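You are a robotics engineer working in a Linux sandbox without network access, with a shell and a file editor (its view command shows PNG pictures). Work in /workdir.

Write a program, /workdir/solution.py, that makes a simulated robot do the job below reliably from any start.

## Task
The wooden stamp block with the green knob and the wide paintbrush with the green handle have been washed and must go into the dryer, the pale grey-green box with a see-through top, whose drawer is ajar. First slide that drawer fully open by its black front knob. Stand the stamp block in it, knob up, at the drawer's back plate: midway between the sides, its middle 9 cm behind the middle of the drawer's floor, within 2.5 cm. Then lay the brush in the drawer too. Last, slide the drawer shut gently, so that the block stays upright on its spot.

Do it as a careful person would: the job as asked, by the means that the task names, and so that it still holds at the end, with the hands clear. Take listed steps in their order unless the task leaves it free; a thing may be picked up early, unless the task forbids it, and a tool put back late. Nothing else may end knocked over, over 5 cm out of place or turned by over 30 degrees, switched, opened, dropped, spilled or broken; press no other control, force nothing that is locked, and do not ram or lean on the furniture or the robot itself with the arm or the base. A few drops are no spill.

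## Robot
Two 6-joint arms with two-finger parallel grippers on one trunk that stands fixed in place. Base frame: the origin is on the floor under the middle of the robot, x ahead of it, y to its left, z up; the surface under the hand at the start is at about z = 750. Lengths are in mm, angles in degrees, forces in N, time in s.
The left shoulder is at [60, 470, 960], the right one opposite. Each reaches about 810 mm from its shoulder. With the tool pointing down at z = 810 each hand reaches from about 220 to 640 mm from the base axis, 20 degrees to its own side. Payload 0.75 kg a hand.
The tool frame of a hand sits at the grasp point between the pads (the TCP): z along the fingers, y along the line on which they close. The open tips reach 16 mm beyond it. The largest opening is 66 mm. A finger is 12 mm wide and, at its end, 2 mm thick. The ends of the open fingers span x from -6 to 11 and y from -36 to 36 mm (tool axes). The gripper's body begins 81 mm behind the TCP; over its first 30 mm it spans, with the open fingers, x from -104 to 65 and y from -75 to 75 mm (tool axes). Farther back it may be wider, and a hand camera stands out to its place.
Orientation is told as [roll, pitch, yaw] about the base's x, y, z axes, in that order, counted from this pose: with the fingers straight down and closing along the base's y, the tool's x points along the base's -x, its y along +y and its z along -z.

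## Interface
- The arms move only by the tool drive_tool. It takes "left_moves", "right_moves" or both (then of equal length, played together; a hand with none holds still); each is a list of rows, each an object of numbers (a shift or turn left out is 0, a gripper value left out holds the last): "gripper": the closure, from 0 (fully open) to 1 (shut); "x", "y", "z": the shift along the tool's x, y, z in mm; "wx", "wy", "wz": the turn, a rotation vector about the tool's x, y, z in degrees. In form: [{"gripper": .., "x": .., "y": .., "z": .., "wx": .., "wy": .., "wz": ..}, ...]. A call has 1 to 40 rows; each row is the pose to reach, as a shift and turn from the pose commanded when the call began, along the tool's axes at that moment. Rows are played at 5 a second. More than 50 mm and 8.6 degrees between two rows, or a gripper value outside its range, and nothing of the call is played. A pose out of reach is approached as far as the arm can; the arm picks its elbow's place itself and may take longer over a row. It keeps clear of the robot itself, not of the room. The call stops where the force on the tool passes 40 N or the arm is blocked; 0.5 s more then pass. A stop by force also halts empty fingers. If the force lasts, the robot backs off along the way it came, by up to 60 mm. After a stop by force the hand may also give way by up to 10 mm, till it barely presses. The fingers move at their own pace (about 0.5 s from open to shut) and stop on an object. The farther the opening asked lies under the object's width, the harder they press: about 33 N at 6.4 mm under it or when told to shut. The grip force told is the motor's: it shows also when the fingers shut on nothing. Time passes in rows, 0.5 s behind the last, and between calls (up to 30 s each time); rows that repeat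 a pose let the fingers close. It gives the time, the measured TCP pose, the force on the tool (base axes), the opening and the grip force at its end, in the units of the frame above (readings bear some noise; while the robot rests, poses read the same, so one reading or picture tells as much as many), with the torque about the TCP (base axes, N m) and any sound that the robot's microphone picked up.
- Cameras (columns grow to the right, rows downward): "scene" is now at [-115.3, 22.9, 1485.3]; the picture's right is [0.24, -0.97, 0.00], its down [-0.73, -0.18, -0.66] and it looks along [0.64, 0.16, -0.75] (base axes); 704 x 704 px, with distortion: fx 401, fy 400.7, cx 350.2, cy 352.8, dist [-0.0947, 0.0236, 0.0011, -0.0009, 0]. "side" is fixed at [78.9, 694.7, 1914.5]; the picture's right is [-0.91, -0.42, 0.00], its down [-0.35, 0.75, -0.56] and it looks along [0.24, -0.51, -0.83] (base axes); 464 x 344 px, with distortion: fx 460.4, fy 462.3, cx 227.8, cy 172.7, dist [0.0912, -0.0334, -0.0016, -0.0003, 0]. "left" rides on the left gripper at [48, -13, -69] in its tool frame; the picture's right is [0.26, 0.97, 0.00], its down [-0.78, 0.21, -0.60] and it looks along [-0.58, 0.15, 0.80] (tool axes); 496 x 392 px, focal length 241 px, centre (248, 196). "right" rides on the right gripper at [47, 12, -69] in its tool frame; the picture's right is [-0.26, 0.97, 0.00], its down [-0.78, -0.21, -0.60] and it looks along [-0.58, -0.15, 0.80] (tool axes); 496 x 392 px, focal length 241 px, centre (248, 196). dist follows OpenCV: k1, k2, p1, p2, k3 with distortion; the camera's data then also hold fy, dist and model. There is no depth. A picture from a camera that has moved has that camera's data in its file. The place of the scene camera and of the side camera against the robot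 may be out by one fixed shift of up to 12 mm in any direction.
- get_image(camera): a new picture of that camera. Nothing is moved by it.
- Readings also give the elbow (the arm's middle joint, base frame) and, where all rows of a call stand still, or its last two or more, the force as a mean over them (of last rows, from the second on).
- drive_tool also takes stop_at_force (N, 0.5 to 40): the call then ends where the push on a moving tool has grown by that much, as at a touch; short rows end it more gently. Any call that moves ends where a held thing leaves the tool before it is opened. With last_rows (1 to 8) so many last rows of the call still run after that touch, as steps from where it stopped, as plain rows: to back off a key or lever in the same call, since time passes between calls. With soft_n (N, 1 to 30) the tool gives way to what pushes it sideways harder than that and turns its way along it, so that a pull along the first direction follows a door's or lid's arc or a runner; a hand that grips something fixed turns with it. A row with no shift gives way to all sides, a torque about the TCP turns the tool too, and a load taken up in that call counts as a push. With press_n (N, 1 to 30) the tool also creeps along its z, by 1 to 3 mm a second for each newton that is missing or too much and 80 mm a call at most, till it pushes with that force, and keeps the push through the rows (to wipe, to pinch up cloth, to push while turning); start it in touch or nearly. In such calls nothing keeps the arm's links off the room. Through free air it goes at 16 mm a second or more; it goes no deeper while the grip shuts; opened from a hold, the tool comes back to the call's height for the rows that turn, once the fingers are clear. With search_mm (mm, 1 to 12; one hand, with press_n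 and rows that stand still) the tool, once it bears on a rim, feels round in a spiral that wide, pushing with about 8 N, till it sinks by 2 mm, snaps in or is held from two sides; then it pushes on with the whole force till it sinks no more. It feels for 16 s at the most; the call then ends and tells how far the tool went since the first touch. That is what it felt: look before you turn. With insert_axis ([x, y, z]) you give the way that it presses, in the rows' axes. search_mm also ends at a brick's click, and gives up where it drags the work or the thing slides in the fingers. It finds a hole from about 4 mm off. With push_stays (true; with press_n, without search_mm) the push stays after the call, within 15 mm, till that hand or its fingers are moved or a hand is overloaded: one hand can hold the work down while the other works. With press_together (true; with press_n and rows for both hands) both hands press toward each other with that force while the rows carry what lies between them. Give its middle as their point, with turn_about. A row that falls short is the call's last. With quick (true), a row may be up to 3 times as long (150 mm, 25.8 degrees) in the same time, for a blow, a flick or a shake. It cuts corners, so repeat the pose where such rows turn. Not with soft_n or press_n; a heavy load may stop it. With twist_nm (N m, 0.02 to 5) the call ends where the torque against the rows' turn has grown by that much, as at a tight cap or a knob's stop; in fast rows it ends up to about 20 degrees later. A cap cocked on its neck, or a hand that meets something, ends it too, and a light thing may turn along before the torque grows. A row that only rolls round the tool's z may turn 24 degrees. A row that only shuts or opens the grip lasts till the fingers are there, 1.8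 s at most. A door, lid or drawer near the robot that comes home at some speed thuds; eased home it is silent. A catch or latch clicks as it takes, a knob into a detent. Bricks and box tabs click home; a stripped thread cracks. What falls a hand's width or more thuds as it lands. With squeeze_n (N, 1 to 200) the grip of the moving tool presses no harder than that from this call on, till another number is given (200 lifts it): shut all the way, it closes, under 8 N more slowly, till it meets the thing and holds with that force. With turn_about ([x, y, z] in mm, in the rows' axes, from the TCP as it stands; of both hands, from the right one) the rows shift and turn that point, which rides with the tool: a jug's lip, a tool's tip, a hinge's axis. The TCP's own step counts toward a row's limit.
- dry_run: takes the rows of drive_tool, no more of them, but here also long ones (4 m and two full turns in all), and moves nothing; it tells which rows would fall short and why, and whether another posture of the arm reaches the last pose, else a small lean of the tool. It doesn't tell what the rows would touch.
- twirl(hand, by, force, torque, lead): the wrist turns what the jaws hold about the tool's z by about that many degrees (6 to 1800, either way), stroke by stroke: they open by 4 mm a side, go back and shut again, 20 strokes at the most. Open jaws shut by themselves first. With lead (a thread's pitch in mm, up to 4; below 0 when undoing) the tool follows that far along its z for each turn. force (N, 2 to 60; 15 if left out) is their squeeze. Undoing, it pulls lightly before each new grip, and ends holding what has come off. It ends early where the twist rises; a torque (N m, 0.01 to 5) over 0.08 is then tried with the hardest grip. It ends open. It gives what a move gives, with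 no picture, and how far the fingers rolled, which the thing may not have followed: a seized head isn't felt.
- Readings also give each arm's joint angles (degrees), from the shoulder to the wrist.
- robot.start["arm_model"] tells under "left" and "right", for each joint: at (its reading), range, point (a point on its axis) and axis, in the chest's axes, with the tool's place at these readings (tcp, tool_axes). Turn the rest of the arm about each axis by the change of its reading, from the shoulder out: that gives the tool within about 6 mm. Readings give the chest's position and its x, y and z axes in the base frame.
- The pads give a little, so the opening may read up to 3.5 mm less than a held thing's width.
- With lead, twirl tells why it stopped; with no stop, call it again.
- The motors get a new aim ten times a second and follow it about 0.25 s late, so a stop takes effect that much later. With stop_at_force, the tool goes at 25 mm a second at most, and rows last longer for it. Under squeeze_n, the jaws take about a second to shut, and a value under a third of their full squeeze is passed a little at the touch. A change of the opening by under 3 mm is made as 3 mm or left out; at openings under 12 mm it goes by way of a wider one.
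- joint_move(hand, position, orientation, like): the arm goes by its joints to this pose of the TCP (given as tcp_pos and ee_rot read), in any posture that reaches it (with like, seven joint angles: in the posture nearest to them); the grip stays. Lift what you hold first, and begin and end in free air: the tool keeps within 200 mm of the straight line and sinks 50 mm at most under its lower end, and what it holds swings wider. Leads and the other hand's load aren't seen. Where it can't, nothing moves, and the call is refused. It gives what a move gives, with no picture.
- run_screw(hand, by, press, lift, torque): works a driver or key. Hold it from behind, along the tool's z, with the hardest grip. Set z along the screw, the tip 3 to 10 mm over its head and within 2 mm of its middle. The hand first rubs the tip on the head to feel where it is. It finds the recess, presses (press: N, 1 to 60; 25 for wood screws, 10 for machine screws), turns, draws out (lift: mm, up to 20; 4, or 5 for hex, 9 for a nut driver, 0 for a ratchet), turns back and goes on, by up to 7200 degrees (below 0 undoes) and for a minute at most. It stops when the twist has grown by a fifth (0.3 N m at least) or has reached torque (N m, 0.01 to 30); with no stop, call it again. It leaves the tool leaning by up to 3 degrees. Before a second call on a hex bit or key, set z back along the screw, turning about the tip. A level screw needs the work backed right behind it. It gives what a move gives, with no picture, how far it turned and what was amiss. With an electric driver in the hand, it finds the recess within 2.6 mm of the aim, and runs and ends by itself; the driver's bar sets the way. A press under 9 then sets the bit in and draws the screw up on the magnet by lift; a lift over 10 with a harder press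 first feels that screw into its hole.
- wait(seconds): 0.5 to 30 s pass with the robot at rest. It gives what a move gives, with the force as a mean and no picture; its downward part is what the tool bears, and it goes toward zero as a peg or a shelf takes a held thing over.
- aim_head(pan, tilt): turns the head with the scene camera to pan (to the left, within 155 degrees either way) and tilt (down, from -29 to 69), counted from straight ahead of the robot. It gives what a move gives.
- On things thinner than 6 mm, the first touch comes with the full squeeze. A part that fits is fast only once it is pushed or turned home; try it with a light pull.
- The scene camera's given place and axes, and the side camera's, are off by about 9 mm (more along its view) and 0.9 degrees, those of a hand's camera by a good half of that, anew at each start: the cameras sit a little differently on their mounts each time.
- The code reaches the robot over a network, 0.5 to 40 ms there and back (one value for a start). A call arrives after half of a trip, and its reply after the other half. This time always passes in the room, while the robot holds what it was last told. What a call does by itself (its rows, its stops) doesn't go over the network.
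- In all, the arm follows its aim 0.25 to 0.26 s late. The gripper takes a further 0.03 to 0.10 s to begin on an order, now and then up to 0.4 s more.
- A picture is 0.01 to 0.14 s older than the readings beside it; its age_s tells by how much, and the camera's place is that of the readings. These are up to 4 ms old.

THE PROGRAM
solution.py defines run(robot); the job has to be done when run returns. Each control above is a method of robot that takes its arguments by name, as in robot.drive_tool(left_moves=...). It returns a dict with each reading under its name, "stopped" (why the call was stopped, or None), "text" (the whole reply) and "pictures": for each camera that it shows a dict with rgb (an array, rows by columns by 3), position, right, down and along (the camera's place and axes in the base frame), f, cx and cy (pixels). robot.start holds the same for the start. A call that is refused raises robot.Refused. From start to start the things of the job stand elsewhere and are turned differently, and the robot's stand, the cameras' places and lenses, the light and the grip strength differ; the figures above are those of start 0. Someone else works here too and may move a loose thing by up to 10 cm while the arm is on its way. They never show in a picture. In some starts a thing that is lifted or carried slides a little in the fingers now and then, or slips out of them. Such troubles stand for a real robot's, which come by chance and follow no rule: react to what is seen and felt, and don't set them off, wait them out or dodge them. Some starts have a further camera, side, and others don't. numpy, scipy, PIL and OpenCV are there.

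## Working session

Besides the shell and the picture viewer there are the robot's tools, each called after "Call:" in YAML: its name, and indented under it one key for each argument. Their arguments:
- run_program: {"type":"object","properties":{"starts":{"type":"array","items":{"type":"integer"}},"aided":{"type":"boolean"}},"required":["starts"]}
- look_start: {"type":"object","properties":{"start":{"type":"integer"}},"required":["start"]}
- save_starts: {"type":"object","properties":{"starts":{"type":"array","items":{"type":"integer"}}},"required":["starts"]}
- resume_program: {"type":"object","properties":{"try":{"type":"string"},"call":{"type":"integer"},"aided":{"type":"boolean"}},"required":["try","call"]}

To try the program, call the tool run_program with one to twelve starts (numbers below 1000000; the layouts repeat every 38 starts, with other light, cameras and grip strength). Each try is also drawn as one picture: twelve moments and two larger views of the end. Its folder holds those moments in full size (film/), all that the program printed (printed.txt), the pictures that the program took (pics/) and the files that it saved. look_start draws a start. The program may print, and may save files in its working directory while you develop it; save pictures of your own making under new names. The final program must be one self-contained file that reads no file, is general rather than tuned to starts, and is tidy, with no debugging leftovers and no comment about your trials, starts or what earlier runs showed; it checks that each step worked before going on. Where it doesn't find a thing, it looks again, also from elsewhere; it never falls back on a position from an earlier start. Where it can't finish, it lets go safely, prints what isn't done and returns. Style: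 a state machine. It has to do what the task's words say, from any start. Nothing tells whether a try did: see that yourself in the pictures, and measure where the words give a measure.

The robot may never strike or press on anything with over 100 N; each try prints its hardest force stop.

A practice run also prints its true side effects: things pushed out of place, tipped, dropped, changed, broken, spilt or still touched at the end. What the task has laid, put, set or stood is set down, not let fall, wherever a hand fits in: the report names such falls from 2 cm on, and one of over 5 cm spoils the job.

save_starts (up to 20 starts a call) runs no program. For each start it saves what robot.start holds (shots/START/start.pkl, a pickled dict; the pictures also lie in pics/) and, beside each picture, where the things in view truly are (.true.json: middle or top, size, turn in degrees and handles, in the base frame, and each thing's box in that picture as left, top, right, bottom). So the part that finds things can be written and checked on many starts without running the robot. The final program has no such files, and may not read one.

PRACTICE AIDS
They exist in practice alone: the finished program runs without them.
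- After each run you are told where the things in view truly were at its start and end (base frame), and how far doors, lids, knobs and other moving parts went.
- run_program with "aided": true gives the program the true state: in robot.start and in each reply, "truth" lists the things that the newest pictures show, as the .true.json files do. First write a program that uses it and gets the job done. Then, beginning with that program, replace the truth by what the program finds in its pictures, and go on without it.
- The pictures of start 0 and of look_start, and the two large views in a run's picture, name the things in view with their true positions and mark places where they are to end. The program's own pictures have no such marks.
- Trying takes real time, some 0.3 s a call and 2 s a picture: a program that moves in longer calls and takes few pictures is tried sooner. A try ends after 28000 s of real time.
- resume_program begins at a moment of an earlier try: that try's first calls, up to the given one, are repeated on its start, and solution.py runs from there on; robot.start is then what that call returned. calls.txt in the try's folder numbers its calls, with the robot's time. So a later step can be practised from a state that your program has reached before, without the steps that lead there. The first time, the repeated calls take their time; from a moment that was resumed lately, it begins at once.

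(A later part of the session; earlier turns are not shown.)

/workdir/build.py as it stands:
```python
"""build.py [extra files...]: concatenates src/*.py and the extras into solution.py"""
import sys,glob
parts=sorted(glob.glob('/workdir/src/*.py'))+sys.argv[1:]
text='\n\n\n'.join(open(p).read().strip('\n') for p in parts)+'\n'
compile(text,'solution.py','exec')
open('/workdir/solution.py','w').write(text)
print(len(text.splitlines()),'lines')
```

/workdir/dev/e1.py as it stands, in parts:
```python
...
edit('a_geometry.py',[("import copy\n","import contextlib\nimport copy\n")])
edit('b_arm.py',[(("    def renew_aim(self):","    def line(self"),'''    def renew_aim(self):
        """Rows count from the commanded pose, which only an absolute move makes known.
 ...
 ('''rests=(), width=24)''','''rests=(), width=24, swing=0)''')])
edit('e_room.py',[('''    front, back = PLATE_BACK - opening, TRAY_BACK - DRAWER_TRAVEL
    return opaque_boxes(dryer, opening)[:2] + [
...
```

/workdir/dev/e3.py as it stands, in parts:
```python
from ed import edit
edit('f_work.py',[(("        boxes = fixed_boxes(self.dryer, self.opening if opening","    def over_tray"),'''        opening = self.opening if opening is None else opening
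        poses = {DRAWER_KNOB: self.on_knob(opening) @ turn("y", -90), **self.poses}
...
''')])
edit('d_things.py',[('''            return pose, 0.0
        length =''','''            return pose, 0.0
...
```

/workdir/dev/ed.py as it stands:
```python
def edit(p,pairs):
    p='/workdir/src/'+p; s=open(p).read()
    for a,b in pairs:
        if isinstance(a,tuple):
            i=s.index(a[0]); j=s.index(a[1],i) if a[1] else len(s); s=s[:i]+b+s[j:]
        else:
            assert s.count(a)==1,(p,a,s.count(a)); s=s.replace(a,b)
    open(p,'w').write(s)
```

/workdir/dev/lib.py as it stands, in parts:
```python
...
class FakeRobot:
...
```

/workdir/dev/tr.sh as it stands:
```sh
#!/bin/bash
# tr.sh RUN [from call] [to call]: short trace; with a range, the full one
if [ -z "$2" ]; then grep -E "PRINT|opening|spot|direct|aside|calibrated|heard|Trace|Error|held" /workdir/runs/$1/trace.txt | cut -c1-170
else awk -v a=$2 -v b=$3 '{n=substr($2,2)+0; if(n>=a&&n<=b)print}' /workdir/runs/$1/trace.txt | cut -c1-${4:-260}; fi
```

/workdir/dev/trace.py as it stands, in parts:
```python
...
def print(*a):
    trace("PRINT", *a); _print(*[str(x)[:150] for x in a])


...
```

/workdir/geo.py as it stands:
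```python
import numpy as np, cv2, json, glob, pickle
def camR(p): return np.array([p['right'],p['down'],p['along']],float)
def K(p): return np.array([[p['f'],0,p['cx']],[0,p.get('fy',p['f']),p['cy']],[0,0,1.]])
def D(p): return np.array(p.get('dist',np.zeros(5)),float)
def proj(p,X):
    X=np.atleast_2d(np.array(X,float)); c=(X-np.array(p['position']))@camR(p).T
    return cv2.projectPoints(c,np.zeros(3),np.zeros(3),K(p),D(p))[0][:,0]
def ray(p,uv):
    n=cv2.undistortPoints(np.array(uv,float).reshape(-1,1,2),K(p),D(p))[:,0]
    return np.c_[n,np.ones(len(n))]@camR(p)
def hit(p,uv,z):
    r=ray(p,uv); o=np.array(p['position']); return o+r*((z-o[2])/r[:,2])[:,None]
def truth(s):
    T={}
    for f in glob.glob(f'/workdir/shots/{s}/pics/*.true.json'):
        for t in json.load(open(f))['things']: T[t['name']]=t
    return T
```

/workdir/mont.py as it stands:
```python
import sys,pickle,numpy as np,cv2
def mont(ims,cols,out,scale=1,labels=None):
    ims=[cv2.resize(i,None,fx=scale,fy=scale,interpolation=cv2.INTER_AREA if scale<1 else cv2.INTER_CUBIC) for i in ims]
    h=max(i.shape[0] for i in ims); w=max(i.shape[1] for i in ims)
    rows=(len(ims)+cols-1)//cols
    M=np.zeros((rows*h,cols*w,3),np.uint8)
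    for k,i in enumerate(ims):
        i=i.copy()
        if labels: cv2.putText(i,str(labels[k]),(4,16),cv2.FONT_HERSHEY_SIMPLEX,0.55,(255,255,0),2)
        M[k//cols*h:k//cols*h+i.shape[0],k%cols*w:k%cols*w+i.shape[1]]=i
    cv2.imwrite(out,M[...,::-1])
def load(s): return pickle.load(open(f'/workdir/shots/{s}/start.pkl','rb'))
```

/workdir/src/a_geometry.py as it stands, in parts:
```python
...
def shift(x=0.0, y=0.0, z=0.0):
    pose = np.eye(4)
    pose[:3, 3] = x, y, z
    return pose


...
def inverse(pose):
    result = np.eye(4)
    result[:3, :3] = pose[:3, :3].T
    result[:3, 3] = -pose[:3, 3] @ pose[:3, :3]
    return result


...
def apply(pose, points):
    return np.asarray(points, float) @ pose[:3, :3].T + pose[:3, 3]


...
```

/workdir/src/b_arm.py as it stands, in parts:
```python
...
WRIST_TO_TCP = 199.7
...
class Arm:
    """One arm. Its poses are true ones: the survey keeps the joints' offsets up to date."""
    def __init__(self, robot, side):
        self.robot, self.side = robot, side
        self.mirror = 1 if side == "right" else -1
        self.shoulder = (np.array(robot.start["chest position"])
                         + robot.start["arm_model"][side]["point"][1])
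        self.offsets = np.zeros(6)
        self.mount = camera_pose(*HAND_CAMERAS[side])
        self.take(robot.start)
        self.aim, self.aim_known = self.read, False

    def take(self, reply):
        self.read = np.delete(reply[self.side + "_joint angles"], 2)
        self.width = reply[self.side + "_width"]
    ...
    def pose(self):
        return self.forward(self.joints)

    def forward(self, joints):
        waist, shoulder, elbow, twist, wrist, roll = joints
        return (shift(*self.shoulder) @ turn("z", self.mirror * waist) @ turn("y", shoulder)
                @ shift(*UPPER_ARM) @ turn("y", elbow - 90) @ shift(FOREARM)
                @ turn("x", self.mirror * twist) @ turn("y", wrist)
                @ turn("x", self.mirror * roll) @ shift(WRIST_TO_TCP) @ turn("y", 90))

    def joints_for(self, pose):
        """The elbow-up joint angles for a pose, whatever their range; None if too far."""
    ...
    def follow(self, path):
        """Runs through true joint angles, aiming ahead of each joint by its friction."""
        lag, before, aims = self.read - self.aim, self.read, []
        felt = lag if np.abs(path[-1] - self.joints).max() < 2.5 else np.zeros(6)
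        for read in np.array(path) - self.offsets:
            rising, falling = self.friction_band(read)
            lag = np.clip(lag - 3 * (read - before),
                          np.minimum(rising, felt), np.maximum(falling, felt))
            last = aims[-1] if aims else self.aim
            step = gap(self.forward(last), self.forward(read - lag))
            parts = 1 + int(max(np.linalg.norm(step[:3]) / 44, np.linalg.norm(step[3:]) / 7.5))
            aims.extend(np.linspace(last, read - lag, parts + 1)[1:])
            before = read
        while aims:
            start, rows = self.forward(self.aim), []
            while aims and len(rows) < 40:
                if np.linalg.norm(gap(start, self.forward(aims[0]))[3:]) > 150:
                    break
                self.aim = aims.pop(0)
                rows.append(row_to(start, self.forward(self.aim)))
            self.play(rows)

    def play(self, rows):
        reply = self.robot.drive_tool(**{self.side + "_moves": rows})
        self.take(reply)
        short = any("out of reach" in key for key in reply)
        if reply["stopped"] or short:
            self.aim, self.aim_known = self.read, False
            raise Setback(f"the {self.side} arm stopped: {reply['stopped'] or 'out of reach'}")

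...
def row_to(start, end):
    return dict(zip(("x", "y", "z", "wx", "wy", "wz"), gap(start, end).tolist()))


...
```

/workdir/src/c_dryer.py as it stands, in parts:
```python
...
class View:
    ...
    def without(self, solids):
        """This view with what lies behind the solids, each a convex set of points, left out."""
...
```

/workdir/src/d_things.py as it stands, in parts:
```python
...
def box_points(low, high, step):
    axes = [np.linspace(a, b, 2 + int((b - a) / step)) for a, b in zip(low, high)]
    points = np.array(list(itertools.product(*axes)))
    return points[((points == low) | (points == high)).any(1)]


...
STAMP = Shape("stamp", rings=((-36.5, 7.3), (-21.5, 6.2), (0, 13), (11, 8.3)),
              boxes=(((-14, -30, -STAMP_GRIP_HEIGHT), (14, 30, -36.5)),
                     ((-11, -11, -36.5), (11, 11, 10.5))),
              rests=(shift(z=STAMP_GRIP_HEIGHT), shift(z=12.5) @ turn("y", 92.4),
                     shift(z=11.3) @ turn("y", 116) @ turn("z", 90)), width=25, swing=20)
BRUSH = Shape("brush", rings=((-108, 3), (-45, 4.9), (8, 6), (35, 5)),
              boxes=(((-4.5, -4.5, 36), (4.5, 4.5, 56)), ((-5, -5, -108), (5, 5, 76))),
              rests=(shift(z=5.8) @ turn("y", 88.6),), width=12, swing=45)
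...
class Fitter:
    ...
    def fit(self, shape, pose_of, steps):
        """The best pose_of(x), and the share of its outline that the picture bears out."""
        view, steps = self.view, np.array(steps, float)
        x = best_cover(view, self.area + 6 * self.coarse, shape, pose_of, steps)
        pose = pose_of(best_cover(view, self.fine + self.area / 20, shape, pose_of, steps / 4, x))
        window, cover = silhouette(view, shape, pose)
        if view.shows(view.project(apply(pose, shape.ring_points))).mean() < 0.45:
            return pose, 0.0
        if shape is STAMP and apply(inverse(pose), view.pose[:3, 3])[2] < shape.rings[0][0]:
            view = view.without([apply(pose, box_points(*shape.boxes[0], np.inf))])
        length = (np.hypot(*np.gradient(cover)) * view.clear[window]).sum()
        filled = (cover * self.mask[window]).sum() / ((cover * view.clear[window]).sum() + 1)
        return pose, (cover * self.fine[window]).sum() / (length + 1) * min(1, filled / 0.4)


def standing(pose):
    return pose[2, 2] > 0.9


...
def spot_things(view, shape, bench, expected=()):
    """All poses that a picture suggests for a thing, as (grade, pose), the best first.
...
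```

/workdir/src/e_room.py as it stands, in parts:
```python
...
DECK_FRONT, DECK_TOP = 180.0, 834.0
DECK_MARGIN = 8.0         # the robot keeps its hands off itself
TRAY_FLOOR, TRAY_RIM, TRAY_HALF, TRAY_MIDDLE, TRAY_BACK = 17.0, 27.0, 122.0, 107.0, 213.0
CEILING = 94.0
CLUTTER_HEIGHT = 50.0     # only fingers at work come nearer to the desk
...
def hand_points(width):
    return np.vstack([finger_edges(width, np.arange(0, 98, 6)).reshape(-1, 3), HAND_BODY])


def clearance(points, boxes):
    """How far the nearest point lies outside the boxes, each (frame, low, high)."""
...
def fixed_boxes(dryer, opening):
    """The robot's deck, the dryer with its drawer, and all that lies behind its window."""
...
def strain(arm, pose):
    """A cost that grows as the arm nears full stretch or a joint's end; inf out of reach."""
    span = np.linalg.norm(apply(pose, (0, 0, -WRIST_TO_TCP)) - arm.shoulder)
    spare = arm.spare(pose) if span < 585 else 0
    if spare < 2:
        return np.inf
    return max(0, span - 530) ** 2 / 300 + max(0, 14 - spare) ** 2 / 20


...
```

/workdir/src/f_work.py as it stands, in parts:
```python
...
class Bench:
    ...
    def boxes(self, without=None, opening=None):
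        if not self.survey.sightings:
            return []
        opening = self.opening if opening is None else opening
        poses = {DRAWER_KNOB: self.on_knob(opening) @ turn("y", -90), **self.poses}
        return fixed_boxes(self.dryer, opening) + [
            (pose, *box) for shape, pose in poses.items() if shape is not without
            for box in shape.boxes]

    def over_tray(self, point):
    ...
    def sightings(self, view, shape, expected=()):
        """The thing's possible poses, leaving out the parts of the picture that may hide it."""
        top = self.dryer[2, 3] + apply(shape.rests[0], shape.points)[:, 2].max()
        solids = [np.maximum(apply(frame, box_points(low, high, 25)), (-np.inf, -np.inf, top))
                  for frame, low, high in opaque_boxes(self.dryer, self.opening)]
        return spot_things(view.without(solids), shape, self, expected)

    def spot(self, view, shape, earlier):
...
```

```bash
cd /workdir/dev && cat > e4.py <<'EOF'
from ed import edit
edit('d_things.py',[('''        if shape is STAMP and apply(inverse(pose), view.pose[:3, 3])[2] < shape.rings[0][0]:
            view = view.without([apply(pose, box_points(*shape.boxes[0], np.inf))])
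''','')])
EOF
python3 e4.py; cd ..; bash dev/tr.sh 020_start107 | cut -c8-150 | grep -v "False False" | sed -n 12,30p; grep -E "c(8[0-9]|9[0-9]) " runs/020_start107/trace.txt | grep -E " l [0-9]|DROP" | cut -c8-120 | head -12
```

```text
c53  SET_DOWN    PRINT STOP stamp [-180.4    8.4  178.2]
c53  SET_DOWN    PRINT Could not set a thing down: test stop
c71  STAND_STAMP opening 205.9
c73  STAND_STAMP spot stamp [-340.1   16.7   54.9] up1.00 hx-1 hz168 [292.4 197.8 805.5]
c73  STAND_STAMP direct 8.7 1s [-13.    0.   72.5] up1.00 hx180 hz0
c76  PICK_UP     spot stamp [-336.5   17.1   54.9] up1.00 hx-1 hz168 [296.  198.2 805.5]
c78  PICK_UP     spot stamp [-336.3   17.1   54.9] up1.00 hx-1 hz168 [296.2 198.2 805.5]
c84  SET_DOWN    PRINT DROP stamp [-206.9    9.5  177.8]
c85  SET_DOWN      l 4 g0.24 [420.8 200.8 928.5] F [-12.5   8.4  -1.8] w 50.5 0.1 {'heard': 'thud, thud, thud'}
c86  SET_DOWN      l 4 g1.00 [422.4 200.1 928.2] F [-4.1  1.6  2.3] w 0.0 20.7 {'heard': 'thud'}
c86  SET_DOWN    PRINT Could not set a thing down: test drop
c90  STAND_STAMP opening 205.7
c126 STAND_STAMP spot stamp [-338.8 -259.9   11.3] up-0.44 hx-55 hz-145 [292.  -78.8 761.9]
c126 STAND_STAMP direct inf 0s None
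c129 STAND_STAMP aside 52.7 19s ('right', '[-280.  -180.    55.5] up1.00 hx120 hz0')
c139 PICK_UP     calibrated [-1.  -0.1 -0.1  0.8  0.3  1.3] opening 203.6 [630.2 176.1 750.4] -0.8
c141 PICK_UP     PRINT Could not pick a thing up: the stamp is no longer there
c146 STAND_STAMP opening 205.8
c168 STAND_STAMP spot stamp [-344.2 -267.4   11.3] up-0.44 hx-45 hz-135 [282.5 -86.7 761.7]
c80  PICK_UP       l 7  [284.1 211.4 804.9] F [ 4.2 -1.8  4.7] w 45.0 0.2 
c81  PICK_UP       l 4 g1.00 [283.5 210.9 804. ] F [-0.1  1.4  6.4] w 21.4 30.7 
c82  PICK_UP       l 8  [286.2 211.8 873.9] F [ 0.4  0.  -8.7] w 21.4 29.7 
c84  SET_DOWN      l 26  [419.9 200.9 928.5] F [-13.3  10.1  -1.6] w 21.4 29.8 
c84  SET_DOWN    PRINT DROP stamp [-206.9    9.5  177.8]
c85  SET_DOWN      l 4 g0.24 [420.8 200.8 928.5] F [-12.5   8.4  -1.8] w 50.5 0.1 {'heard': 'thud, thud, thud'}
c86  SET_DOWN      l 4 g1.00 [422.4 200.1 928.2] F [-4.1  1.6  2.3] w 0.0 20.7 {'heard': 'thud'}
c87  RECOVER       l 3 g0.48 [422.6 200.3 928.3] F [-12.2   8.1  -2.4] w 34.1 0.1 
c88  RECOVER       l 3 g0.00 [422.8 200.4 928.4] F [-8.3  7.5 -0.9] w 66.0 0.1 
c89  STAND_STAMP   l 30  [379.1 189.7 884.2] F [ 1.8 -1.7  5.4] w 66.0 0.0 
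c91  STAND_STAMP   l 37  [443.5 205.5 897.6] F [-16.9   9.4  -1.4] w 66.0 0.1 
c92  STAND_STAMP   l 7  [446.7 206.9 889.7] F [-15.5   8.9  -0.1] w 66.0 0.0 
```

```bash
cd /workdir/dev && cat > e5.py <<'EOF'
from ed import edit
edit('f_work.py',[('''        """The thing's possible poses, leaving out the parts of the picture that may hide it."""
''','''        """The thing's possible poses, leaving out the parts of the picture that may hide it.

        A piece of the brush's handle can pass for the knob of a fallen stamp; that is left out.
        """
'''),
('''        return spot_things(view.without(solids), shape, self, expected)
''','''        brush = [(pose, *BRUSH.boxes[-1]) for other, pose in self.poses.items()
                 if other is BRUSH and other is not shape]
        return [(grade, pose)
                for grade, pose in spot_things(view.without(solids), shape, self, expected)
                if standing(pose) or clearance(pose[None, :3, 3], brush) > 15]
''')])
EOF
python3 e5.py; cd ..; python3 build.py dev/trace.py
```

```text
1894 lines
```

Call:
run_program:
  starts: [90,91,92,93,94,95,97,98,100,88]
  aided: true

```text
start 90: the program ran to its end; ended at 236 s after 133 calls; force stops 0; side effects: none; picture: runs/021_start90/film.png
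truly, at the start (base frame, mm): dryer drawer middle [636.0, 135.0, 782.0], slid to 50.0 (shut 0.0, open 205.0); rubber stamp middle [282.0, 130.0, 783.0], turned -90.0 degrees; dryer tray top [682.0, 135.0, 765.0], turned -90.0 degrees; wide brush middle [368.0, -35.0, 756.0], turned -12.0 degrees; gesso cup middle [520.0, -70.0, 771.0], turned -90.0 degrees; gesso pump middle [659.0, -165.0, 923.0], slid to -0.0 (shut 0.0, open 13.0); mixing cup middle [620.0, -65.0, 771.0], turned -90.0 degrees; practice canvas board middle [535.0, -295.0, 752.0], turned -86.0 degrees; gesso bottle middle [670.0, -165.0, 820.0], turned -90.0 degrees
truly, at the end (base frame, mm): dryer drawer middle [686.0, 136.0, 782.0], slid to -0.0 (shut 0.0, open 205.0); rubber stamp middle [806.0, 134.0, 800.0], turned 105.0 degrees; dryer tray top [732.0, 135.0, 765.0], turned -90.0 degrees; wide brush middle [714.0, 138.0, 773.0], turned -90.0 degrees; paint rag middle [292.0, -655.0, 751.0], its own corners [[200.0, -589.0, 751.0], [230.0, -747.0, 753.0], [384.0, -722.0, 753.0], [359.0, -564.0, 751.0]], 100% lying open; wheel head middle [535.0, -480.0, 789.0], turned to -0.0 degrees (shut 0.0, open 360.0); banding wheel middle [535.0, -480.0, 765.0], turned -90.0 degrees; half-done ring painting middle [490.0, -685.0, 752.0], turned -96.0 degrees
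truly, parts that move: dryer drawer slides from 0 (shut) to 205 (open) mm: 50 at the start, -0 to 205 on the way, -0 at the end; gesso pump slides from 0 (shut) to 13 (open) mm: -0 at the start, -0 to -0 on the way, -0 at the end; wheel head turns from 0 (shut) to 360 (open) degrees: -0 at the start, -0 to -0 on the way, -0 at the end; dryer dial turns from 0 (shut) to 180 (open) degrees: 0 at the start, 0 to 0 on the way, 0 at the end; mixer power button slides from 0 (shut) to 2 (open) mm: -0 at the start, -0 to -0 on the way, -0 at the end; dryer fan turns from 0 (shut) to 360 (open) degrees: 0 at the start, 0 to 0 on the way, -0 at the end; mixer cup slides from 0 (shut) to 4 (open) mm: -0 at the start, -0 to -0 on the way, -0 at the end; mixer counterweight turns from 0 (shut) to 360 (open) degrees: 0 at the start, 0 to 0 on the way, 0 at the end
Done: the stamp stands on its spot and the brush lies in the shut drawer.

start 91: the program ran to its end; ended at 295 s after 179 calls; force stops 0; side effects: none; picture: runs/021_start91/film.png
truly, at the start (base frame, mm): dryer drawer middle [637.0, 135.0, 782.0], slid to 50.0 (shut 0.0, open 205.0); rubber stamp middle [283.0, 124.0, 783.0], turned -90.0 degrees; dryer tray top [682.0, 135.0, 765.0], turned -90.0 degrees; wide brush middle [468.0, 47.0, 756.0], turned -179.0 degrees; gesso cup middle [520.0, -70.0, 771.0], turned -90.0 degrees; gesso pump middle [659.0, -165.0, 923.0], slid to -0.0 (shut 0.0, open 13.0)
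truly, at the end (base frame, mm): dryer drawer middle [686.0, 134.0, 782.0], slid to -0.0 (shut 0.0, open 205.0); rubber stamp middle [809.0, 132.0, 800.0], turned 104.0 degrees; dryer tray top [732.0, 135.0, 765.0], turned -90.0 degrees; wide brush middle [689.0, 131.0, 773.0], turned 75.0 degrees; paint rag middle [292.0, -655.0, 751.0], its own corners [[200.0, -589.0, 751.0], [230.0, -747.0, 753.0], [384.0, -722.0, 753.0], [359.0, -564.0, 751.0]], 100% lying open; wheel head middle [535.0, -480.0, 789.0], turned to -0.0 degrees (shut 0.0, open 360.0); banding wheel middle [535.0, -480.0, 765.0], turned -90.0 degrees; half-done ring painting middle [490.0, -685.0, 752.0], turned -96.0 degrees
truly, parts that move: dryer drawer slides from 0 (shut) to 205 (open) mm: 50 at the start, -0 to 205 on the way, -0 at the end; gesso pump slides from 0 (shut) to 13 (open) mm: -0 at the start, -0 to -0 on the way, -0 at the end; wheel head turns from 0 (shut) to 360 (open) degrees: -0 at the start, -0 to -0 on the way, -0 at the end; mixer cup slides from 0 (shut) to 4 (open) mm: -0 at the start, -0 to -0 on the way, -0 at the end; dryer dial turns from 0 (shut) to 180 (open) degrees: 0 at the start, 0 to 0 on the way, 0 at the end; mixer counterweight turns from 0 (shut) to 360 (open) degrees: 0 at the start, 0 to 0 on the way, 0 at the end; mixer power button slides from 0 (shut) to 2 (open) mm: -0 at the start, -0 to -0 on the way, -0 at the end; dryer fan turns from 0 (shut) to 360 (open) degrees: 0 at the start, 0 to 0 on the way, 0 at the end
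Done: the stamp stands on its spot and the brush lies in the shut drawer.

start 92: the program ran to its end; ended at 302 s after 183 calls; force stops 0; side effects: none; picture: runs/021_start92/film.png
truly, at the start (base frame, mm): dryer drawer middle [636.0, 135.0, 782.0], slid to 50.0 (shut 0.0, open 205.0); rubber stamp middle [318.0, 135.0, 783.0], turned -90.0 degrees; dryer tray top [682.0, 135.0, 765.0], turned -90.0 degrees; wide brush middle [442.0, -38.0, 756.0], turned -100.0 degrees; gesso cup middle [520.0, -70.0, 771.0], turned -90.0 degrees; gesso pump middle [659.0, -165.0, 923.0], slid to -0.0 (shut 0.0, open 13.0); mixing cup middle [620.0, -65.0, 771.0], turned -90.0 degrees; practice canvas board middle [535.0, -295.0, 752.0], turned -86.0 degrees; gesso bottle middle [670.0, -165.0, 820.0], turned -90.0 degrees
truly, at the end (base frame, mm): dryer drawer middle [686.0, 135.0, 782.0], slid to 0.1 (shut 0.0, open 205.0); rubber stamp middle [820.0, 135.0, 800.0], turned -89.0 degrees; dryer tray top [731.0, 135.0, 765.0], turned -90.0 degrees; wide brush middle [690.0, 140.0, 773.0], turned 75.0 degrees; paint rag middle [292.0, -655.0, 751.0], its own corners [[200.0, -589.0, 751.0], [230.0, -747.0, 753.0], [384.0, -722.0, 753.0], [359.0, -564.0, 751.0]], 100% lying open; wheel head middle [535.0, -480.0, 789.0], turned to -0.0 degrees (shut 0.0, open 360.0); banding wheel middle [535.0, -480.0, 765.0], turned -90.0 degrees; half-done ring painting middle [490.0, -685.0, 752.0], turned -96.0 degrees
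truly, parts that move: dryer drawer slides from 0 (shut) to 205 (open) mm: 50 at the start, 0.1 to 205 on the way, 0.1 at the end; gesso pump slides from 0 (shut) to 13 (open) mm: -0 at the start, -0 to -0 on the way, -0 at the end; wheel head turns from 0 (shut) to 360 (open) degrees: -0 at the start, -0 to -0 on the way, -0 at the end; mixer power button slides from 0 (shut) to 2 (open) mm: -0 at the start, -0 to -0 on the way, -0 at the end; mixer cup slides from 0 (shut) to 4 (open) mm: -0 at the start, -0 to -0 on the way, -0 at the end; dryer dial turns from 0 (shut) to 180 (open) degrees: 0 at the start, 0 to 0 on the way, 0 at the end; mixer counterweight turns from 0 (shut) to 360 (open) degrees: 0 at the start, 0 to 0 on the way, 0 at the end; dryer fan turns from 0 (shut) to 360 (open) degrees: 0 at the start, -0.2 to 0 on the way, -0.2 at the end
Done: the stamp stands on its spot and the brush lies in the shut drawer.

start 93: the program ran to its end; ended at 387 s after 196 calls; force stops 0; side effects: none; picture: runs/021_start93/film.png
truly, at the start (base frame, mm): dryer drawer middle [687.0, 135.0, 782.0], slid to 50.0 (shut 0.0, open 205.0); rubber stamp middle [382.0, 140.0, 783.0], turned -90.0 degrees; dryer tray top [732.0, 135.0, 765.0], turned -90.0 degrees; wide brush middle [476.0, 61.0, 756.0], turned -117.0 degrees; gesso cup middle [570.0, -70.0, 771.0], turned -90.0 degrees; gesso pump middle [709.0, -165.0, 923.0], slid to -0.0 (shut 0.0, open 13.0); mixing cup middle [670.0, -65.0, 771.0], turned -90.0 degrees; practice canvas board middle [585.0, -295.0, 752.0], turned -86.0 degrees; gesso bottle middle [720.0, -165.0, 820.0], turned -90.0 degrees
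truly, at the end (base frame, mm): dryer drawer middle [736.0, 135.0, 782.0], slid to -0.0 (shut 0.0, open 205.0); rubber stamp middle [866.0, 131.0, 800.0], turned -101.0 degrees; dryer tray top [782.0, 135.0, 765.0], turned -90.0 degrees; wide brush middle [766.0, 133.0, 773.0], turned 90.0 degrees; paint rag middle [342.0, -655.0, 751.0], its own corners [[250.0, -589.0, 751.0], [280.0, -747.0, 753.0], [434.0, -722.0, 753.0], [409.0, -564.0, 751.0]], 100% lying open; wheel head middle [585.0, -480.0, 789.0], turned to -0.0 degrees (shut 0.0, open 360.0)
truly, parts that move: dryer drawer slides from 0 (shut) to 205 (open) mm: 50 at the start, -0 to 205 on the way, -0 at the end; gesso pump slides from 0 (shut) to 13 (open) mm: -0 at the start, -0 to -0 on the way, -0 at the end; wheel head turns from 0 (shut) to 360 (open) degrees: -0 at the start, -0 to -0 on the way, -0 at the end; mixer power button slides from 0 (shut) to 2 (open) mm: -0 at the start, -0 to -0 on the way, -0 at the end; mixer cup slides from 0 (shut) to 4 (open) mm: -0 at the start, -0 to -0 on the way, -0 at the end; mixer counterweight turns from 0 (shut) to 360 (open) degrees: 0 at the start, 0 to 0 on the way, 0 at the end; dryer fan turns from 0 (shut) to 360 (open) degrees: 0 at the start, 0 to 0 on the way, -0 at the end; dryer dial turns from 0 (shut) to 180 (open) degrees: 0 at the start, 0 to 0 on the way, 0 at the end
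Could not pick a thing up: the brush has moved
Done: the stamp stands on its spot and the brush lies in the shut drawer.

start 94: the program ran to its end; ended at 271 s after 165 calls; force stops 0; side effects: none; picture: runs/021_start94/film.png
truly, at the start (base frame, mm): dryer drawer middle [637.0, 135.0, 782.0], slid to 50.0 (shut 0.0, open 205.0); rubber stamp middle [302.0, 118.0, 783.0], turned -90.0 degrees; dryer tray top [682.0, 135.0, 765.0], turned -90.0 degrees; wide brush middle [437.0, 89.0, 756.0], turned 173.0 degrees; gesso cup middle [520.0, -70.0, 771.0], turned -90.0 degrees; gesso pump middle [659.0, -165.0, 923.0], slid to -0.0 (shut 0.0, open 13.0)
truly, at the end (base frame, mm): dryer drawer middle [686.0, 135.0, 782.0], slid to 0.0 (shut 0.0, open 205.0); rubber stamp middle [811.0, 133.0, 800.0], turned 101.0 degrees; dryer tray top [732.0, 135.0, 765.0], turned -90.0 degrees; wide brush middle [693.0, 137.0, 773.0], turned 75.0 degrees; paint rag middle [292.0, -655.0, 751.0], its own corners [[200.0, -589.0, 751.0], [230.0, -747.0, 753.0], [384.0, -722.0, 753.0], [359.0, -564.0, 751.0]], 100% lying open; wheel head middle [535.0, -480.0, 789.0], turned to -0.0 degrees (shut 0.0, open 360.0); banding wheel middle [535.0, -480.0, 765.0], turned -90.0 degrees; half-done ring painting middle [490.0, -685.0, 752.0], turned -96.0 degrees
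truly, parts that move: dryer drawer slides from 0 (shut) to 205 (open) mm: 50 at the start, 0 to 205 on the way, 0 at the end; gesso pump slides from 0 (shut) to 13 (open) mm: -0 at the start, -0 to -0 on the way, -0 at the end; wheel head turns from 0 (shut) to 360 (open) degrees: -0 at the start, -0 to -0 on the way, -0 at the end; mixer power button slides from 0 (shut) to 2 (open) mm: -0 at the start, -0 to -0 on the way, -0 at the end; mixer cup slides from 0 (shut) to 4 (open) mm: -0 at the start, -0 to -0 on the way, -0 at the end; dryer dial turns from 0 (shut) to 180 (open) degrees: 0 at the start, 0 to 0 on the way, 0 at the end; mixer counterweight turns from 0 (shut) to 360 (open) degrees: 0 at the start, 0 to 0 on the way, 0 at the end; dryer fan turns from 0 (shut) to 360 (open) degrees: 0 at the start, 0 to 0 on the way, 0 at the end
Done: the stamp stands on its spot and the brush lies in the shut drawer.

start 95: the program ran to its end; ended at 259 s after 166 calls; force stops 0; side effects: none; picture: runs/021_start95/film.png
truly, at the start (base frame, mm): dryer drawer middle [636.0, 135.0, 782.0], slid to 50.0 (shut 0.0, open 205.0); rubber stamp middle [341.0, 102.0, 783.0], turned -90.0 degrees; dryer tray top [682.0, 135.0, 765.0], turned -90.0 degrees; wide brush middle [320.0, 0.0, 756.0], turned -156.0 degrees; gesso cup middle [520.0, -70.0, 771.0], turned -90.0 degrees; gesso pump middle [659.0, -165.0, 923.0], slid to -0.0 (shut 0.0, open 13.0); mixing cup middle [620.0, -65.0, 771.0], turned -90.0 degrees
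truly, at the end (base frame, mm): dryer drawer middle [686.0, 136.0, 782.0], slid to -0.0 (shut 0.0, open 205.0); rubber stamp middle [808.0, 131.0, 800.0], turned -83.0 degrees; dryer tray top [732.0, 135.0, 765.0], turned -90.0 degrees; wide brush middle [693.0, 139.0, 773.0], turned 75.0 degrees; paint rag middle [292.0, -655.0, 751.0], its own corners [[200.0, -589.0, 751.0], [230.0, -747.0, 753.0], [384.0, -722.0, 753.0], [359.0, -564.0, 751.0]], 100% lying open; wheel head middle [535.0, -480.0, 789.0], turned to -0.0 degrees (shut 0.0, open 360.0); banding wheel middle [535.0, -480.0, 765.0], turned -90.0 degrees; half-done ring painting middle [490.0, -685.0, 752.0], turned -96.0 degrees
truly, parts that move: dryer drawer slides from 0 (shut) to 205 (open) mm: 50 at the start, -0 to 205 on the way, -0 at the end; gesso pump slides from 0 (shut) to 13 (open) mm: -0 at the start, -0 to -0 on the way, -0 at the end; wheel head turns from 0 (shut) to 360 (open) degrees: -0 at the start, -0 to -0 on the way, -0 at the end; mixer cup slides from 0 (shut) to 4 (open) mm: -0 at the start, -0 to -0 on the way, -0 at the end; dryer dial turns from 0 (shut) to 180 (open) degrees: 0 at the start, 0 to 0 on the way, 0 at the end; mixer counterweight turns from 0 (shut) to 360 (open) degrees: 0 at the start, 0 to 0 on the way, 0 at the end; mixer power button slides from 0 (shut) to 2 (open) mm: -0 at the start, -0 to -0 on the way, -0 at the end; dryer fan turns from 0 (shut) to 360 (open) degrees: 0 at the start, 0 to 0 on the way, 0 at the end
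Done: the stamp stands on its spot and the brush lies in the shut drawer.

start 97: the program ran to its end; ended at 226 s after 131 calls; force stops 0; side effects: none; picture: runs/021_start97/film.png
truly, at the start (base frame, mm): dryer drawer middle [687.0, 185.0, 782.0], slid to 50.0 (shut 0.0, open 205.0); rubber stamp middle [363.0, 217.0, 783.0], turned -90.0 degrees; dryer tray top [732.0, 185.0, 765.0], turned -90.0 degrees; wide brush middle [267.0, -46.0, 756.0], turned -47.0 degrees; gesso cup middle [570.0, -20.0, 771.0], turned -90.0 degrees; gesso pump middle [709.0, -115.0, 923.0], slid to -0.0 (shut 0.0, open 13.0); mixing cup middle [670.0, -15.0, 771.0], turned -90.0 degrees; practice canvas board middle [585.0, -245.0, 752.0], turned -86.0 degrees; gesso bottle middle [720.0, -115.0, 820.0], turned -90.0 degrees
truly, at the end (base frame, mm): dryer drawer middle [736.0, 185.0, 782.0], slid to -0.0 (shut 0.0, open 205.0); rubber stamp middle [862.0, 186.0, 800.0], turned -101.0 degrees; dryer tray top [782.0, 185.0, 765.0], turned -90.0 degrees; wide brush middle [740.0, 190.0, 773.0], turned -104.0 degrees; paint rag middle [342.0, -605.0, 751.0], its own corners [[250.0, -539.0, 751.0], [280.0, -697.0, 753.0], [434.0, -672.0, 753.0], [409.0, -514.0, 751.0]], 100% lying open; half-done ring painting middle [540.0, -635.0, 752.0], turned -96.0 degrees; wheel head middle [585.0, -430.0, 789.0], turned to -0.0 degrees (shut 0.0, open 360.0)
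truly, parts that move: dryer drawer slides from 0 (shut) to 205 (open) mm: 50 at the start, -0 to 205 on the way, -0 at the end; gesso pump slides from 0 (shut) to 13 (open) mm: -0 at the start, -0 to -0 on the way, -0 at the end; wheel head turns from 0 (shut) to 360 (open) degrees: -0 at the start, -0 to -0 on the way, -0 at the end; mixer power button slides from 0 (shut) to 2 (open) mm: -0 at the start, -0 to -0 on the way, -0 at the end; mixer cup slides from 0 (shut) to 4 (open) mm: -0 at the start, -0 to -0 on the way, -0 at the end; mixer counterweight turns from 0 (shut) to 360 (open) degrees: 0 at the start, 0 to 0 on the way, 0 at the end; dryer dial turns from 0 (shut) to 180 (open) degrees: 0 at the start, 0 to 0 on the way, 0 at the end; dryer fan turns from 0 (shut) to 360 (open) degrees: 0 at the start, -0.1 to 0 on the way, -0.1 at the end
Done: the stamp stands on its spot and the brush lies in the shut drawer.

start 98: the program ran to its end; ended at 314 s after 188 calls; force stops 0; side effects: none; picture: runs/021_start98/film.png
truly, at the start (base frame, mm): dryer drawer middle [686.0, 185.0, 782.0], slid to 50.0 (shut 0.0, open 205.0); rubber stamp middle [344.0, 161.0, 783.0], turned -90.0 degrees; dryer tray top [732.0, 185.0, 765.0], turned -90.0 degrees; wide brush middle [274.0, -107.0, 756.0], turned 32.0 degrees; gesso cup middle [570.0, -20.0, 771.0], turned -90.0 degrees; gesso pump middle [709.0, -115.0, 923.0], slid to -0.0 (shut 0.0, open 13.0); practice canvas board middle [585.0, -245.0, 752.0], turned -86.0 degrees; mixing cup middle [670.0, -15.0, 771.0], turned -90.0 degrees; gesso bottle middle [720.0, -115.0, 820.0], turned -90.0 degrees
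truly, at the end (base frame, mm): dryer drawer middle [736.0, 185.0, 782.0], slid to 0.1 (shut 0.0, open 205.0); rubber stamp middle [861.0, 185.0, 800.0], turned -101.0 degrees; wide brush middle [764.0, 188.0, 773.0], turned 87.0 degrees; paint rag middle [342.0, -605.0, 751.0], its own corners [[250.0, -539.0, 751.0], [280.0, -697.0, 753.0], [434.0, -672.0, 753.0], [409.0, -514.0, 751.0]], 100% lying open
truly, parts that move: dryer drawer slides from 0 (shut) to 205 (open) mm: 50 at the start, 0.1 to 205 on the way, 0.1 at the end; gesso pump slides from 0 (shut) to 13 (open) mm: -0 at the start, -0 to -0 on the way, -0 at the end; wheel head turns from 0 (shut) to 360 (open) degrees: -0 at the start, -0 to -0 on the way, -0 at the end; mixer power button slides from 0 (shut) to 2 (open) mm: -0 at the start, -0 to -0 on the way, -0 at the end; mixer cup slides from 0 (shut) to 4 (open) mm: -0 at the start, -0 to -0 on the way, -0 at the end; mixer counterweight turns from 0 (shut) to 360 (open) degrees: 0 at the start, 0 to 0 on the way, 0 at the end; dryer dial turns from 0 (shut) to 180 (open) degrees: 0 at the start, 0 to 0 on the way, 0 at the end; dryer fan turns from 0 (shut) to 360 (open) degrees: 0 at the start, 0 to 0 on the way, -0 at the end
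Done: the stamp stands on its spot and the brush lies in the shut drawer.

start 100: the program ran to its end; ended at 358 s after 194 calls; force stops 0; side effects: none; picture: runs/021_start100/film.png
truly, at the start (base frame, mm): dryer drawer middle [636.0, 135.0, 782.0], slid to 50.0 (shut 0.0, open 205.0); rubber stamp middle [300.0, 150.0, 783.0], turned -90.0 degrees; dryer tray top [682.0, 135.0, 765.0], turned -90.0 degrees; wide brush middle [244.0, -229.0, 756.0], turned 91.0 degrees; gesso cup middle [520.0, -70.0, 771.0], turned -90.0 degrees; gesso pump middle [659.0, -165.0, 923.0], slid to -0.0 (shut 0.0, open 13.0); mixing cup middle [620.0, -65.0, 771.0], turned -90.0 degrees; gesso bottle middle [670.0, -165.0, 820.0], turned -90.0 degrees; practice canvas board middle [535.0, -295.0, 752.0], turned -86.0 degrees
truly, at the end (base frame, mm): dryer drawer middle [686.0, 135.0, 782.0], slid to 0.2 (shut 0.0, open 205.0); rubber stamp middle [809.0, 130.0, 800.0], turned 100.0 degrees; dryer tray top [732.0, 135.0, 765.0], turned -90.0 degrees; wide brush middle [688.0, 135.0, 773.0], turned 75.0 degrees; paint rag middle [292.0, -655.0, 751.0], its own corners [[200.0, -589.0, 751.0], [230.0, -747.0, 753.0], [384.0, -722.0, 753.0], [359.0, -564.0, 751.0]], 100% lying open; wheel head middle [535.0, -480.0, 789.0], turned to -0.0 degrees (shut 0.0, open 360.0); banding wheel middle [535.0, -480.0, 765.0], turned -90.0 degrees; half-done ring painting middle [490.0, -685.0, 752.0], turned -96.0 degrees
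truly, parts that move: dryer drawer slides from 0 (shut) to 205 (open) mm: 50 at the start, 0.2 to 205 on the way, 0.2 at the end; gesso pump slides from 0 (shut) to 13 (open) mm: -0 at the start, -0 to -0 on the way, -0 at the end; wheel head turns from 0 (shut) to 360 (open) degrees: -0 at the start, -0 to -0 on the way, -0 at the end; mixer power button slides from 0 (shut) to 2 (open) mm: -0 at the start, -0 to -0 on the way, -0 at the end; dryer dial turns from 0 (shut) to 180 (open) degrees: 0 at the start, 0 to 0 on the way, 0 at the end; dryer fan turns from 0 (shut) to 360 (open) degrees: 0 at the start, 0 to 0 on the way, -0 at the end; mixer cup slides from 0 (shut) to 4 (open) mm: -0 at the start, -0 to -0 on the way, -0 at the end; mixer counterweight turns from 0 (shut) to 360 (open) degrees: 0 at the start, 0 to 0 on the way, 0 at the end
Could not pick a thing up: the brush has moved
Done: the stamp stands on its spot and the brush lies in the shut drawer.

start 88: the program ran to its end; ended at 36 s after 20 calls; force stops 0; side effects: none; picture: runs/021_start88/film.png
truly, at the start (base frame, mm): dryer drawer middle [425.0, 546.0, 782.0], slid to 50.0 (shut 0.0, open 205.0); rubber stamp middle [192.0, 286.0, 783.0], turned -45.0 degrees; dryer tray top [457.0, 578.0, 765.0], turned -45.0 degrees; wide brush middle [388.0, 100.0, 756.0], turned 133.0 degrees; gesso cup middle [488.0, 318.0, 771.0], turned -45.0 degrees; gesso pump middle [653.0, 349.0, 923.0], slid to -0.0 (shut 0.0, open 13.0); mixing cup middle [555.0, 392.0, 771.0], turned -45.0 degrees; gesso bottle middle [661.0, 357.0, 820.0], turned -45.0 degrees; paint dryer middle [513.0, 633.0, 802.0], turned -45.0 degrees; mixer power button middle [670.0, 487.0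, 784.0], slid to -0.0 (shut 0.0, open 2.0); dryer dial middle [646.0, 646.0, 861.0], turned to 0.0 degrees (shut 0.0, open 180.0); mixer cup middle [707.0, 523.0, 832.0], slid to -0.0 (shut 0.0, open 4.0); pen drawer middle [401.0, 175.0, 667.0], slid to 0.0 (shut 0.0, open 300.0)
truly, at the end (base frame, mm): dryer drawer middle [425.0, 546.0, 782.0], slid to 50.0 (shut 0.0, open 205.0); rubber stamp middle [192.0, 286.0, 783.0], turned -45.0 degrees; dryer tray top [457.0, 578.0, 765.0], turned -45.0 degrees; wide brush middle [388.0, 100.0, 756.0], turned 133.0 degrees; paint dryer middle [513.0, 633.0, 802.0], turned -45.0 degrees; gesso cup middle [488.0, 318.0, 771.0], turned -45.0 degrees; paint dryer plug middle [603.0, 801.0, 990.0], turned -45.0 degrees; mixing cup middle [555.0, 392.0, 771.0], turned -45.0 degrees
truly, parts that move: dryer drawer slides from 0 (shut) to 205 (open) mm: 50 at the start, 50 to 50 on the way, 50 at the end; gesso pump slides from 0 (shut) to 13 (open) mm: -0 at the start, -0 to -0 on the way, -0 at the end; mixer power button slides from 0 (shut) to 2 (open) mm: -0 at the start, -0 to -0 on the way, -0 at the end; dryer dial turns from 0 (shut) to 180 (open) degrees: 0 at the start, 0 to 0 on the way, 0 at the end; mixer cup slides from 0 (shut) to 4 (open) mm: -0 at the start, -0 to -0 on the way, -0 at the end; pen drawer slides from 0 (shut) to 300 (open) mm: 0 at the start, 0 to 0 on the way, 0 at the end
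Could not clear the drawer's way: the left arm stopped: out of reach
Could not clear the drawer's way: the left arm stopped: out of reach
Could not clear the drawer's way: the left arm stopped: out of reach
Could not clear the drawer's way: the left arm stopped: out of reach
Could not clear the drawer's way: the left arm stopped: out of reach
Not done: clear the drawer's way; slide the drawer open; stand the stamp at the back plate; lay the brush in the drawer; slide the drawer shut; see th
```

```bash
cd /workdir && cut -c8-330 runs/021_start88/trace.txt | head -24; cd dev; python3 - <<'EOF'
from lib import *
G=pickle.load(open('/workdir/runs/021_start88/log.pkl','rb'))
for m in G['moves'][:7]: print(m['side'],m['read0'],'->',m['path'][-1],m.get('read'))
st=load(12); print({i:j['range'] for i,j in enumerate(st['arm_model']['left']['joints'])} if 'joints' in st['arm_model']['left'] else st['arm_model']['left']['range'])
EOF
```

```text
c0   FIND_DRYER  ENTER
c1   FIND_DRYER    joint_move 
c2   FIND_DRYER    l 7  [ 250.2  520.  1070.1] F [10.   1.   5.7] w 65.9 0.0 
c3   FIND_DRYER    joint_move 
c4   FIND_DRYER    r 7  [ 249.2 -520.4 1070.8] F [10.8 -1.4  6.1] w 65.9 0.1 
c5   FIND_DRYER  look 0 scene
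c5   FIND_DRYER     grades [0.65, 0.65, 0.59, 0.58]
c5   FIND_DRYER     grades [0.93, 0.71]
c5   CLEAR_WAY   ENTER
c6   CLEAR_WAY     l 4  [ 276.2  469.3 1050.9] F [10.2  1.3  7.2] w 65.9 0.0 
c7   CLEAR_WAY   look 1 left
c8   CLEAR_WAY     l 38  [429.2 310.9 913.1] F [-11.8   9.4   1.3] w 65.9 0.1 
c9   CLEAR_WAY   look 2 left
c10  CLEAR_WAY     l 24  [ 160.7  425.9 1014.9] F [-0.9 -8.5  3.9] w 65.9 0.0 {'left hand out of reach, approached as far as the arm can': "row 19 (row 19: the arm would meet the robot's body; short by 4.0 mm and 1.0 degrees)"}
c10  CLEAR_WAY   PRINT Could not clear the drawer's way: the left arm stopped: out of reach
c10  RECOVER     ENTER
c10  CLEAR_WAY   ENTER
c11  CLEAR_WAY     joint_move 
c12  CLEAR_WAY     l 3  [ 160.6  426.  1013.8] F [ 0.5 -5.   8.2] w 65.9 0.1 {'left hand out of reach, approached as far as the arm can': "row 1 (row 1: the arm would meet the robot's body; short by 10.0 mm and 3.0 degrees)"}
c12  CLEAR_WAY   PRINT Could not clear the drawer's way: the left arm stopped: out of reach
c12  RECOVER     ENTER
c12  CLEAR_WAY   ENTER
c14  CLEAR_WAY     l 3  [ 160.6  426.  1013.6] F [-0.3 -4.8  6.2] w 65.9 0.0 {'left hand out of reach, approached as far as the arm can': "row 1 (row 1: the arm would meet the robot's body; short by 11.0 mm and 4.0 degrees)"}
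c14  CLEAR_WAY   PRINT Could not clear the drawer's way: the left arm stopped: out of reach
left [ 13.8 -10.7 103.4   0.   87.8  13.6] -> [-14.74 -30.85 116.71  -0.    94.14 -14.74] [-14.8 -30.8 116.6   0.   94.2 -14.9]
right [ 0.1 -3.9 97.4  0.1 87.3  0.1] -> [-14.74 -30.85 116.71  -0.    94.14 -14.74] [-14.9 -30.9 116.6  -0.1  94.4 -14.9]
left [-14.8 -30.8 116.6   0.   94.2 -14.9] -> [  1.61 -33.85 122.79  -1.06  81.12 -13.88] [  1.1 -34.  122.9  -0.9  81.  -14.2]
left [  1.1 -34.  122.9  -0.9  81.  -14.2] -> [ 36.94  38.39  74.06 -30.17 107.92 162.68] [ 36.9  38.6  74.  -29.9 107.8 162.8]
left [ 36.9  38.6  74.  -29.9 107.8 162.8] -> [115.1  -68.83 158.4  -36.22 108.82 113.2 ] None
left [105.7 -55.7 148.  -35.  108.8 119.2] -> [101.71 -64.7  156.85 -38.64  98.62 123.87] None
left [105.8 -55.7 148.1 -35.  108.6 119.6] -> [101.71 -64.7  156.85 -38.64  98.62 123.87] None
[[-175.0, 175.0], [-104.0, 70.0], [0.0, 0.0], [2.0, 178.0], [-175.0, 175.0], [-105.0, 126.0], [-175.0, 175.0]]
```

```bash
cd /workdir && grep -h "out of reach, appr" runs/*/trace.txt | sed 's/.*c[0-9]* *//' | cut -c1-50,130-260 | sort | uniq | head -8; grep -l "out of reach, appr" runs/*/trace.txt | tr '\n' ' '; cd dev; python3 - <<'EOF'
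from lib import *
import collections
st=load(12); A=Arm(FakeRobot(st),'left'); rows=[]
for f in sorted(glob.glob('/workdir/runs/0[12]*/log.pkl')):
    try: G=pickle.load(open(f,'rb')); M=G['moves']
    except Exception: continue
    best=None
    for m in M:
        if 'path' not in m or 'read' not in m: continue
        for j in m['path']:
            p=A.forward(j); d=np.linalg.norm(apply(p,hand_points(66))-A.shoulder,axis=1).min()
            if best is None or d<best[0]: best=(d,j,m['state'])
    if best: rows.append((round(best[0]),f.split('/')[-2],best[1].round(),best[2]))
for r in sorted(rows,key=lambda r:r[0])[:14]: print(*r)
for j in ([105.7,-55.7,148,-35,108.8,119.2],[115.1,-68.83,158.4,-36.22,108.82,113.2]):
    p=A.forward(np.array(j)); print(np.linalg.norm(apply(p,hand_points(66))-A.shoulder,axis=1).min(),np.linalg.norm(apply(p,(0,0,-WRIST_TO_TCP))-A.shoulder))
EOF
```

```text
an': "row 1 (row 1: the arm would meet the robot's
an': "row 19 (row 19: the arm would meet the robot
runs/021_start88/trace.txt 65 021_start88 [105. -56. 148. -35. 108. 119.] GIVE_UP
68 010_start12 [101. -23. 152. -39.  87. 161.] CLEAR_WAY
68 016_start12 [101. -23. 152. -39.  87. 161.] CLEAR_WAY
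68 018_start12 [101. -23. 152. -39.  87. 161.] CLEAR_WAY
99 019_start89 [  13.  -30.  158.   77.   21. -114.] CLEAR_WAY
102 011_start13 [  14.  -29.  158.   79.   20. -116.] CLEAR_WAY
103 016_start28 [  16.  -28.  157.   80.   18. -115.] CLEAR_WAY
104 013_start28 [  17.  -28.  157.   80.   17. -115.] CLEAR_WAY
104 019_start84 [  15.  -28.  157.   80.   19. -116.] CLEAR_WAY
106 015_start66 [  12.  -27.  157.   79.   22. -118.] CLEAR_WAY
107 019_start82 [  13.  -27.  156.   80.   21. -118.] CLEAR_WAY
108 019_start87 [  13.  -26.  156.   81.   21. -118.] CLEAR_WAY
122 010_start6 [  17.  -22.  153.   86.   18. -122.] CLEAR_WAY
135 010_start8 [  18.  -11.  150.  112.   18. -148.] CLEAR_WAY
65.66674628706143 223.1808917111157
26.376096529253473 171.23822315989415
```

```bash
cd /workdir/dev && cat > e6.py <<'EOF'
from ed import edit
edit('b_arm.py',[('''        self.aim, self.aim_known = self.read, False

    def take(''','''        self.aim, self.aim_known = self.read, False
        self.barred = []   # joint angles on the way to which the arm was stopped

    def take('''),
('''            before = read
        while aims:
''','''            before = read
        self.barred.append(path[-1])
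        while aims:
'''),
('''                rows.append(row_to(start, self.forward(self.aim)))
            self.play(rows)
''','''                rows.append(row_to(start, self.forward(self.aim)))
            self.play(rows)
        self.barred.pop()
''')])
edit('e_room.py',[('''    """A cost that grows as the arm nears full stretch or a joint's end; inf out of reach."""
''','''    """A cost for nearing full stretch, a joint's end or an earlier stop; inf out of reach."""
'''),
('''    return max(0, span - 530) ** 2 / 300 + max(0, 14 - spare) ** 2 / 20
''','''    stops = sum(np.abs(arm.joints_for(pose) - joints).max() < 10 for joints in arm.barred)
    return max(0, span - 530) ** 2 / 300 + max(0, 14 - spare) ** 2 / 20 + 10 * stops
'''),
("DECK_MARGIN = 8.0         # the robot keeps its hands off itself\n","DECK_MARGIN = 8.0         # the robot keeps its hands off itself\nSHOULDER_BOX = (-55, -55, -130), (55, 55, 40)\n")])
edit('f_work.py',[('''        return fixed_boxes(self.dryer, opening) + [
            (pose, *box) for shape, pose in poses.items() if shape is not without
            for box in shape.boxes]
''','''        return (fixed_boxes(self.dryer, opening)
                + [(shift(*arm.shoulder), *SHOULDER_BOX) for arm in self.arms.values()]
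                + [(pose, *box) for shape, pose in poses.items() if shape is not without
                   for box in shape.boxes])
''')])
EOF
python3 e6.py;  cp /tmp/p1.txt /tmp/q1.txt; cp /tmp/p2.txt /tmp/q2.txt; (python3 plan.py $(seq 0 18) > /tmp/p1.txt 2>&1 & python3 plan.py $(seq 19 37) > /tmp/p2.txt 2>&1; wait); diff <(cat /tmp/q1.txt /tmp/q2.txt | sed 's/ [0-9]*s$//') <(cat /tmp/p1.txt /tmp/p2.txt | sed 's/ [0-9]*s$//') | cut -c1-250
```

```text
(no output)
```

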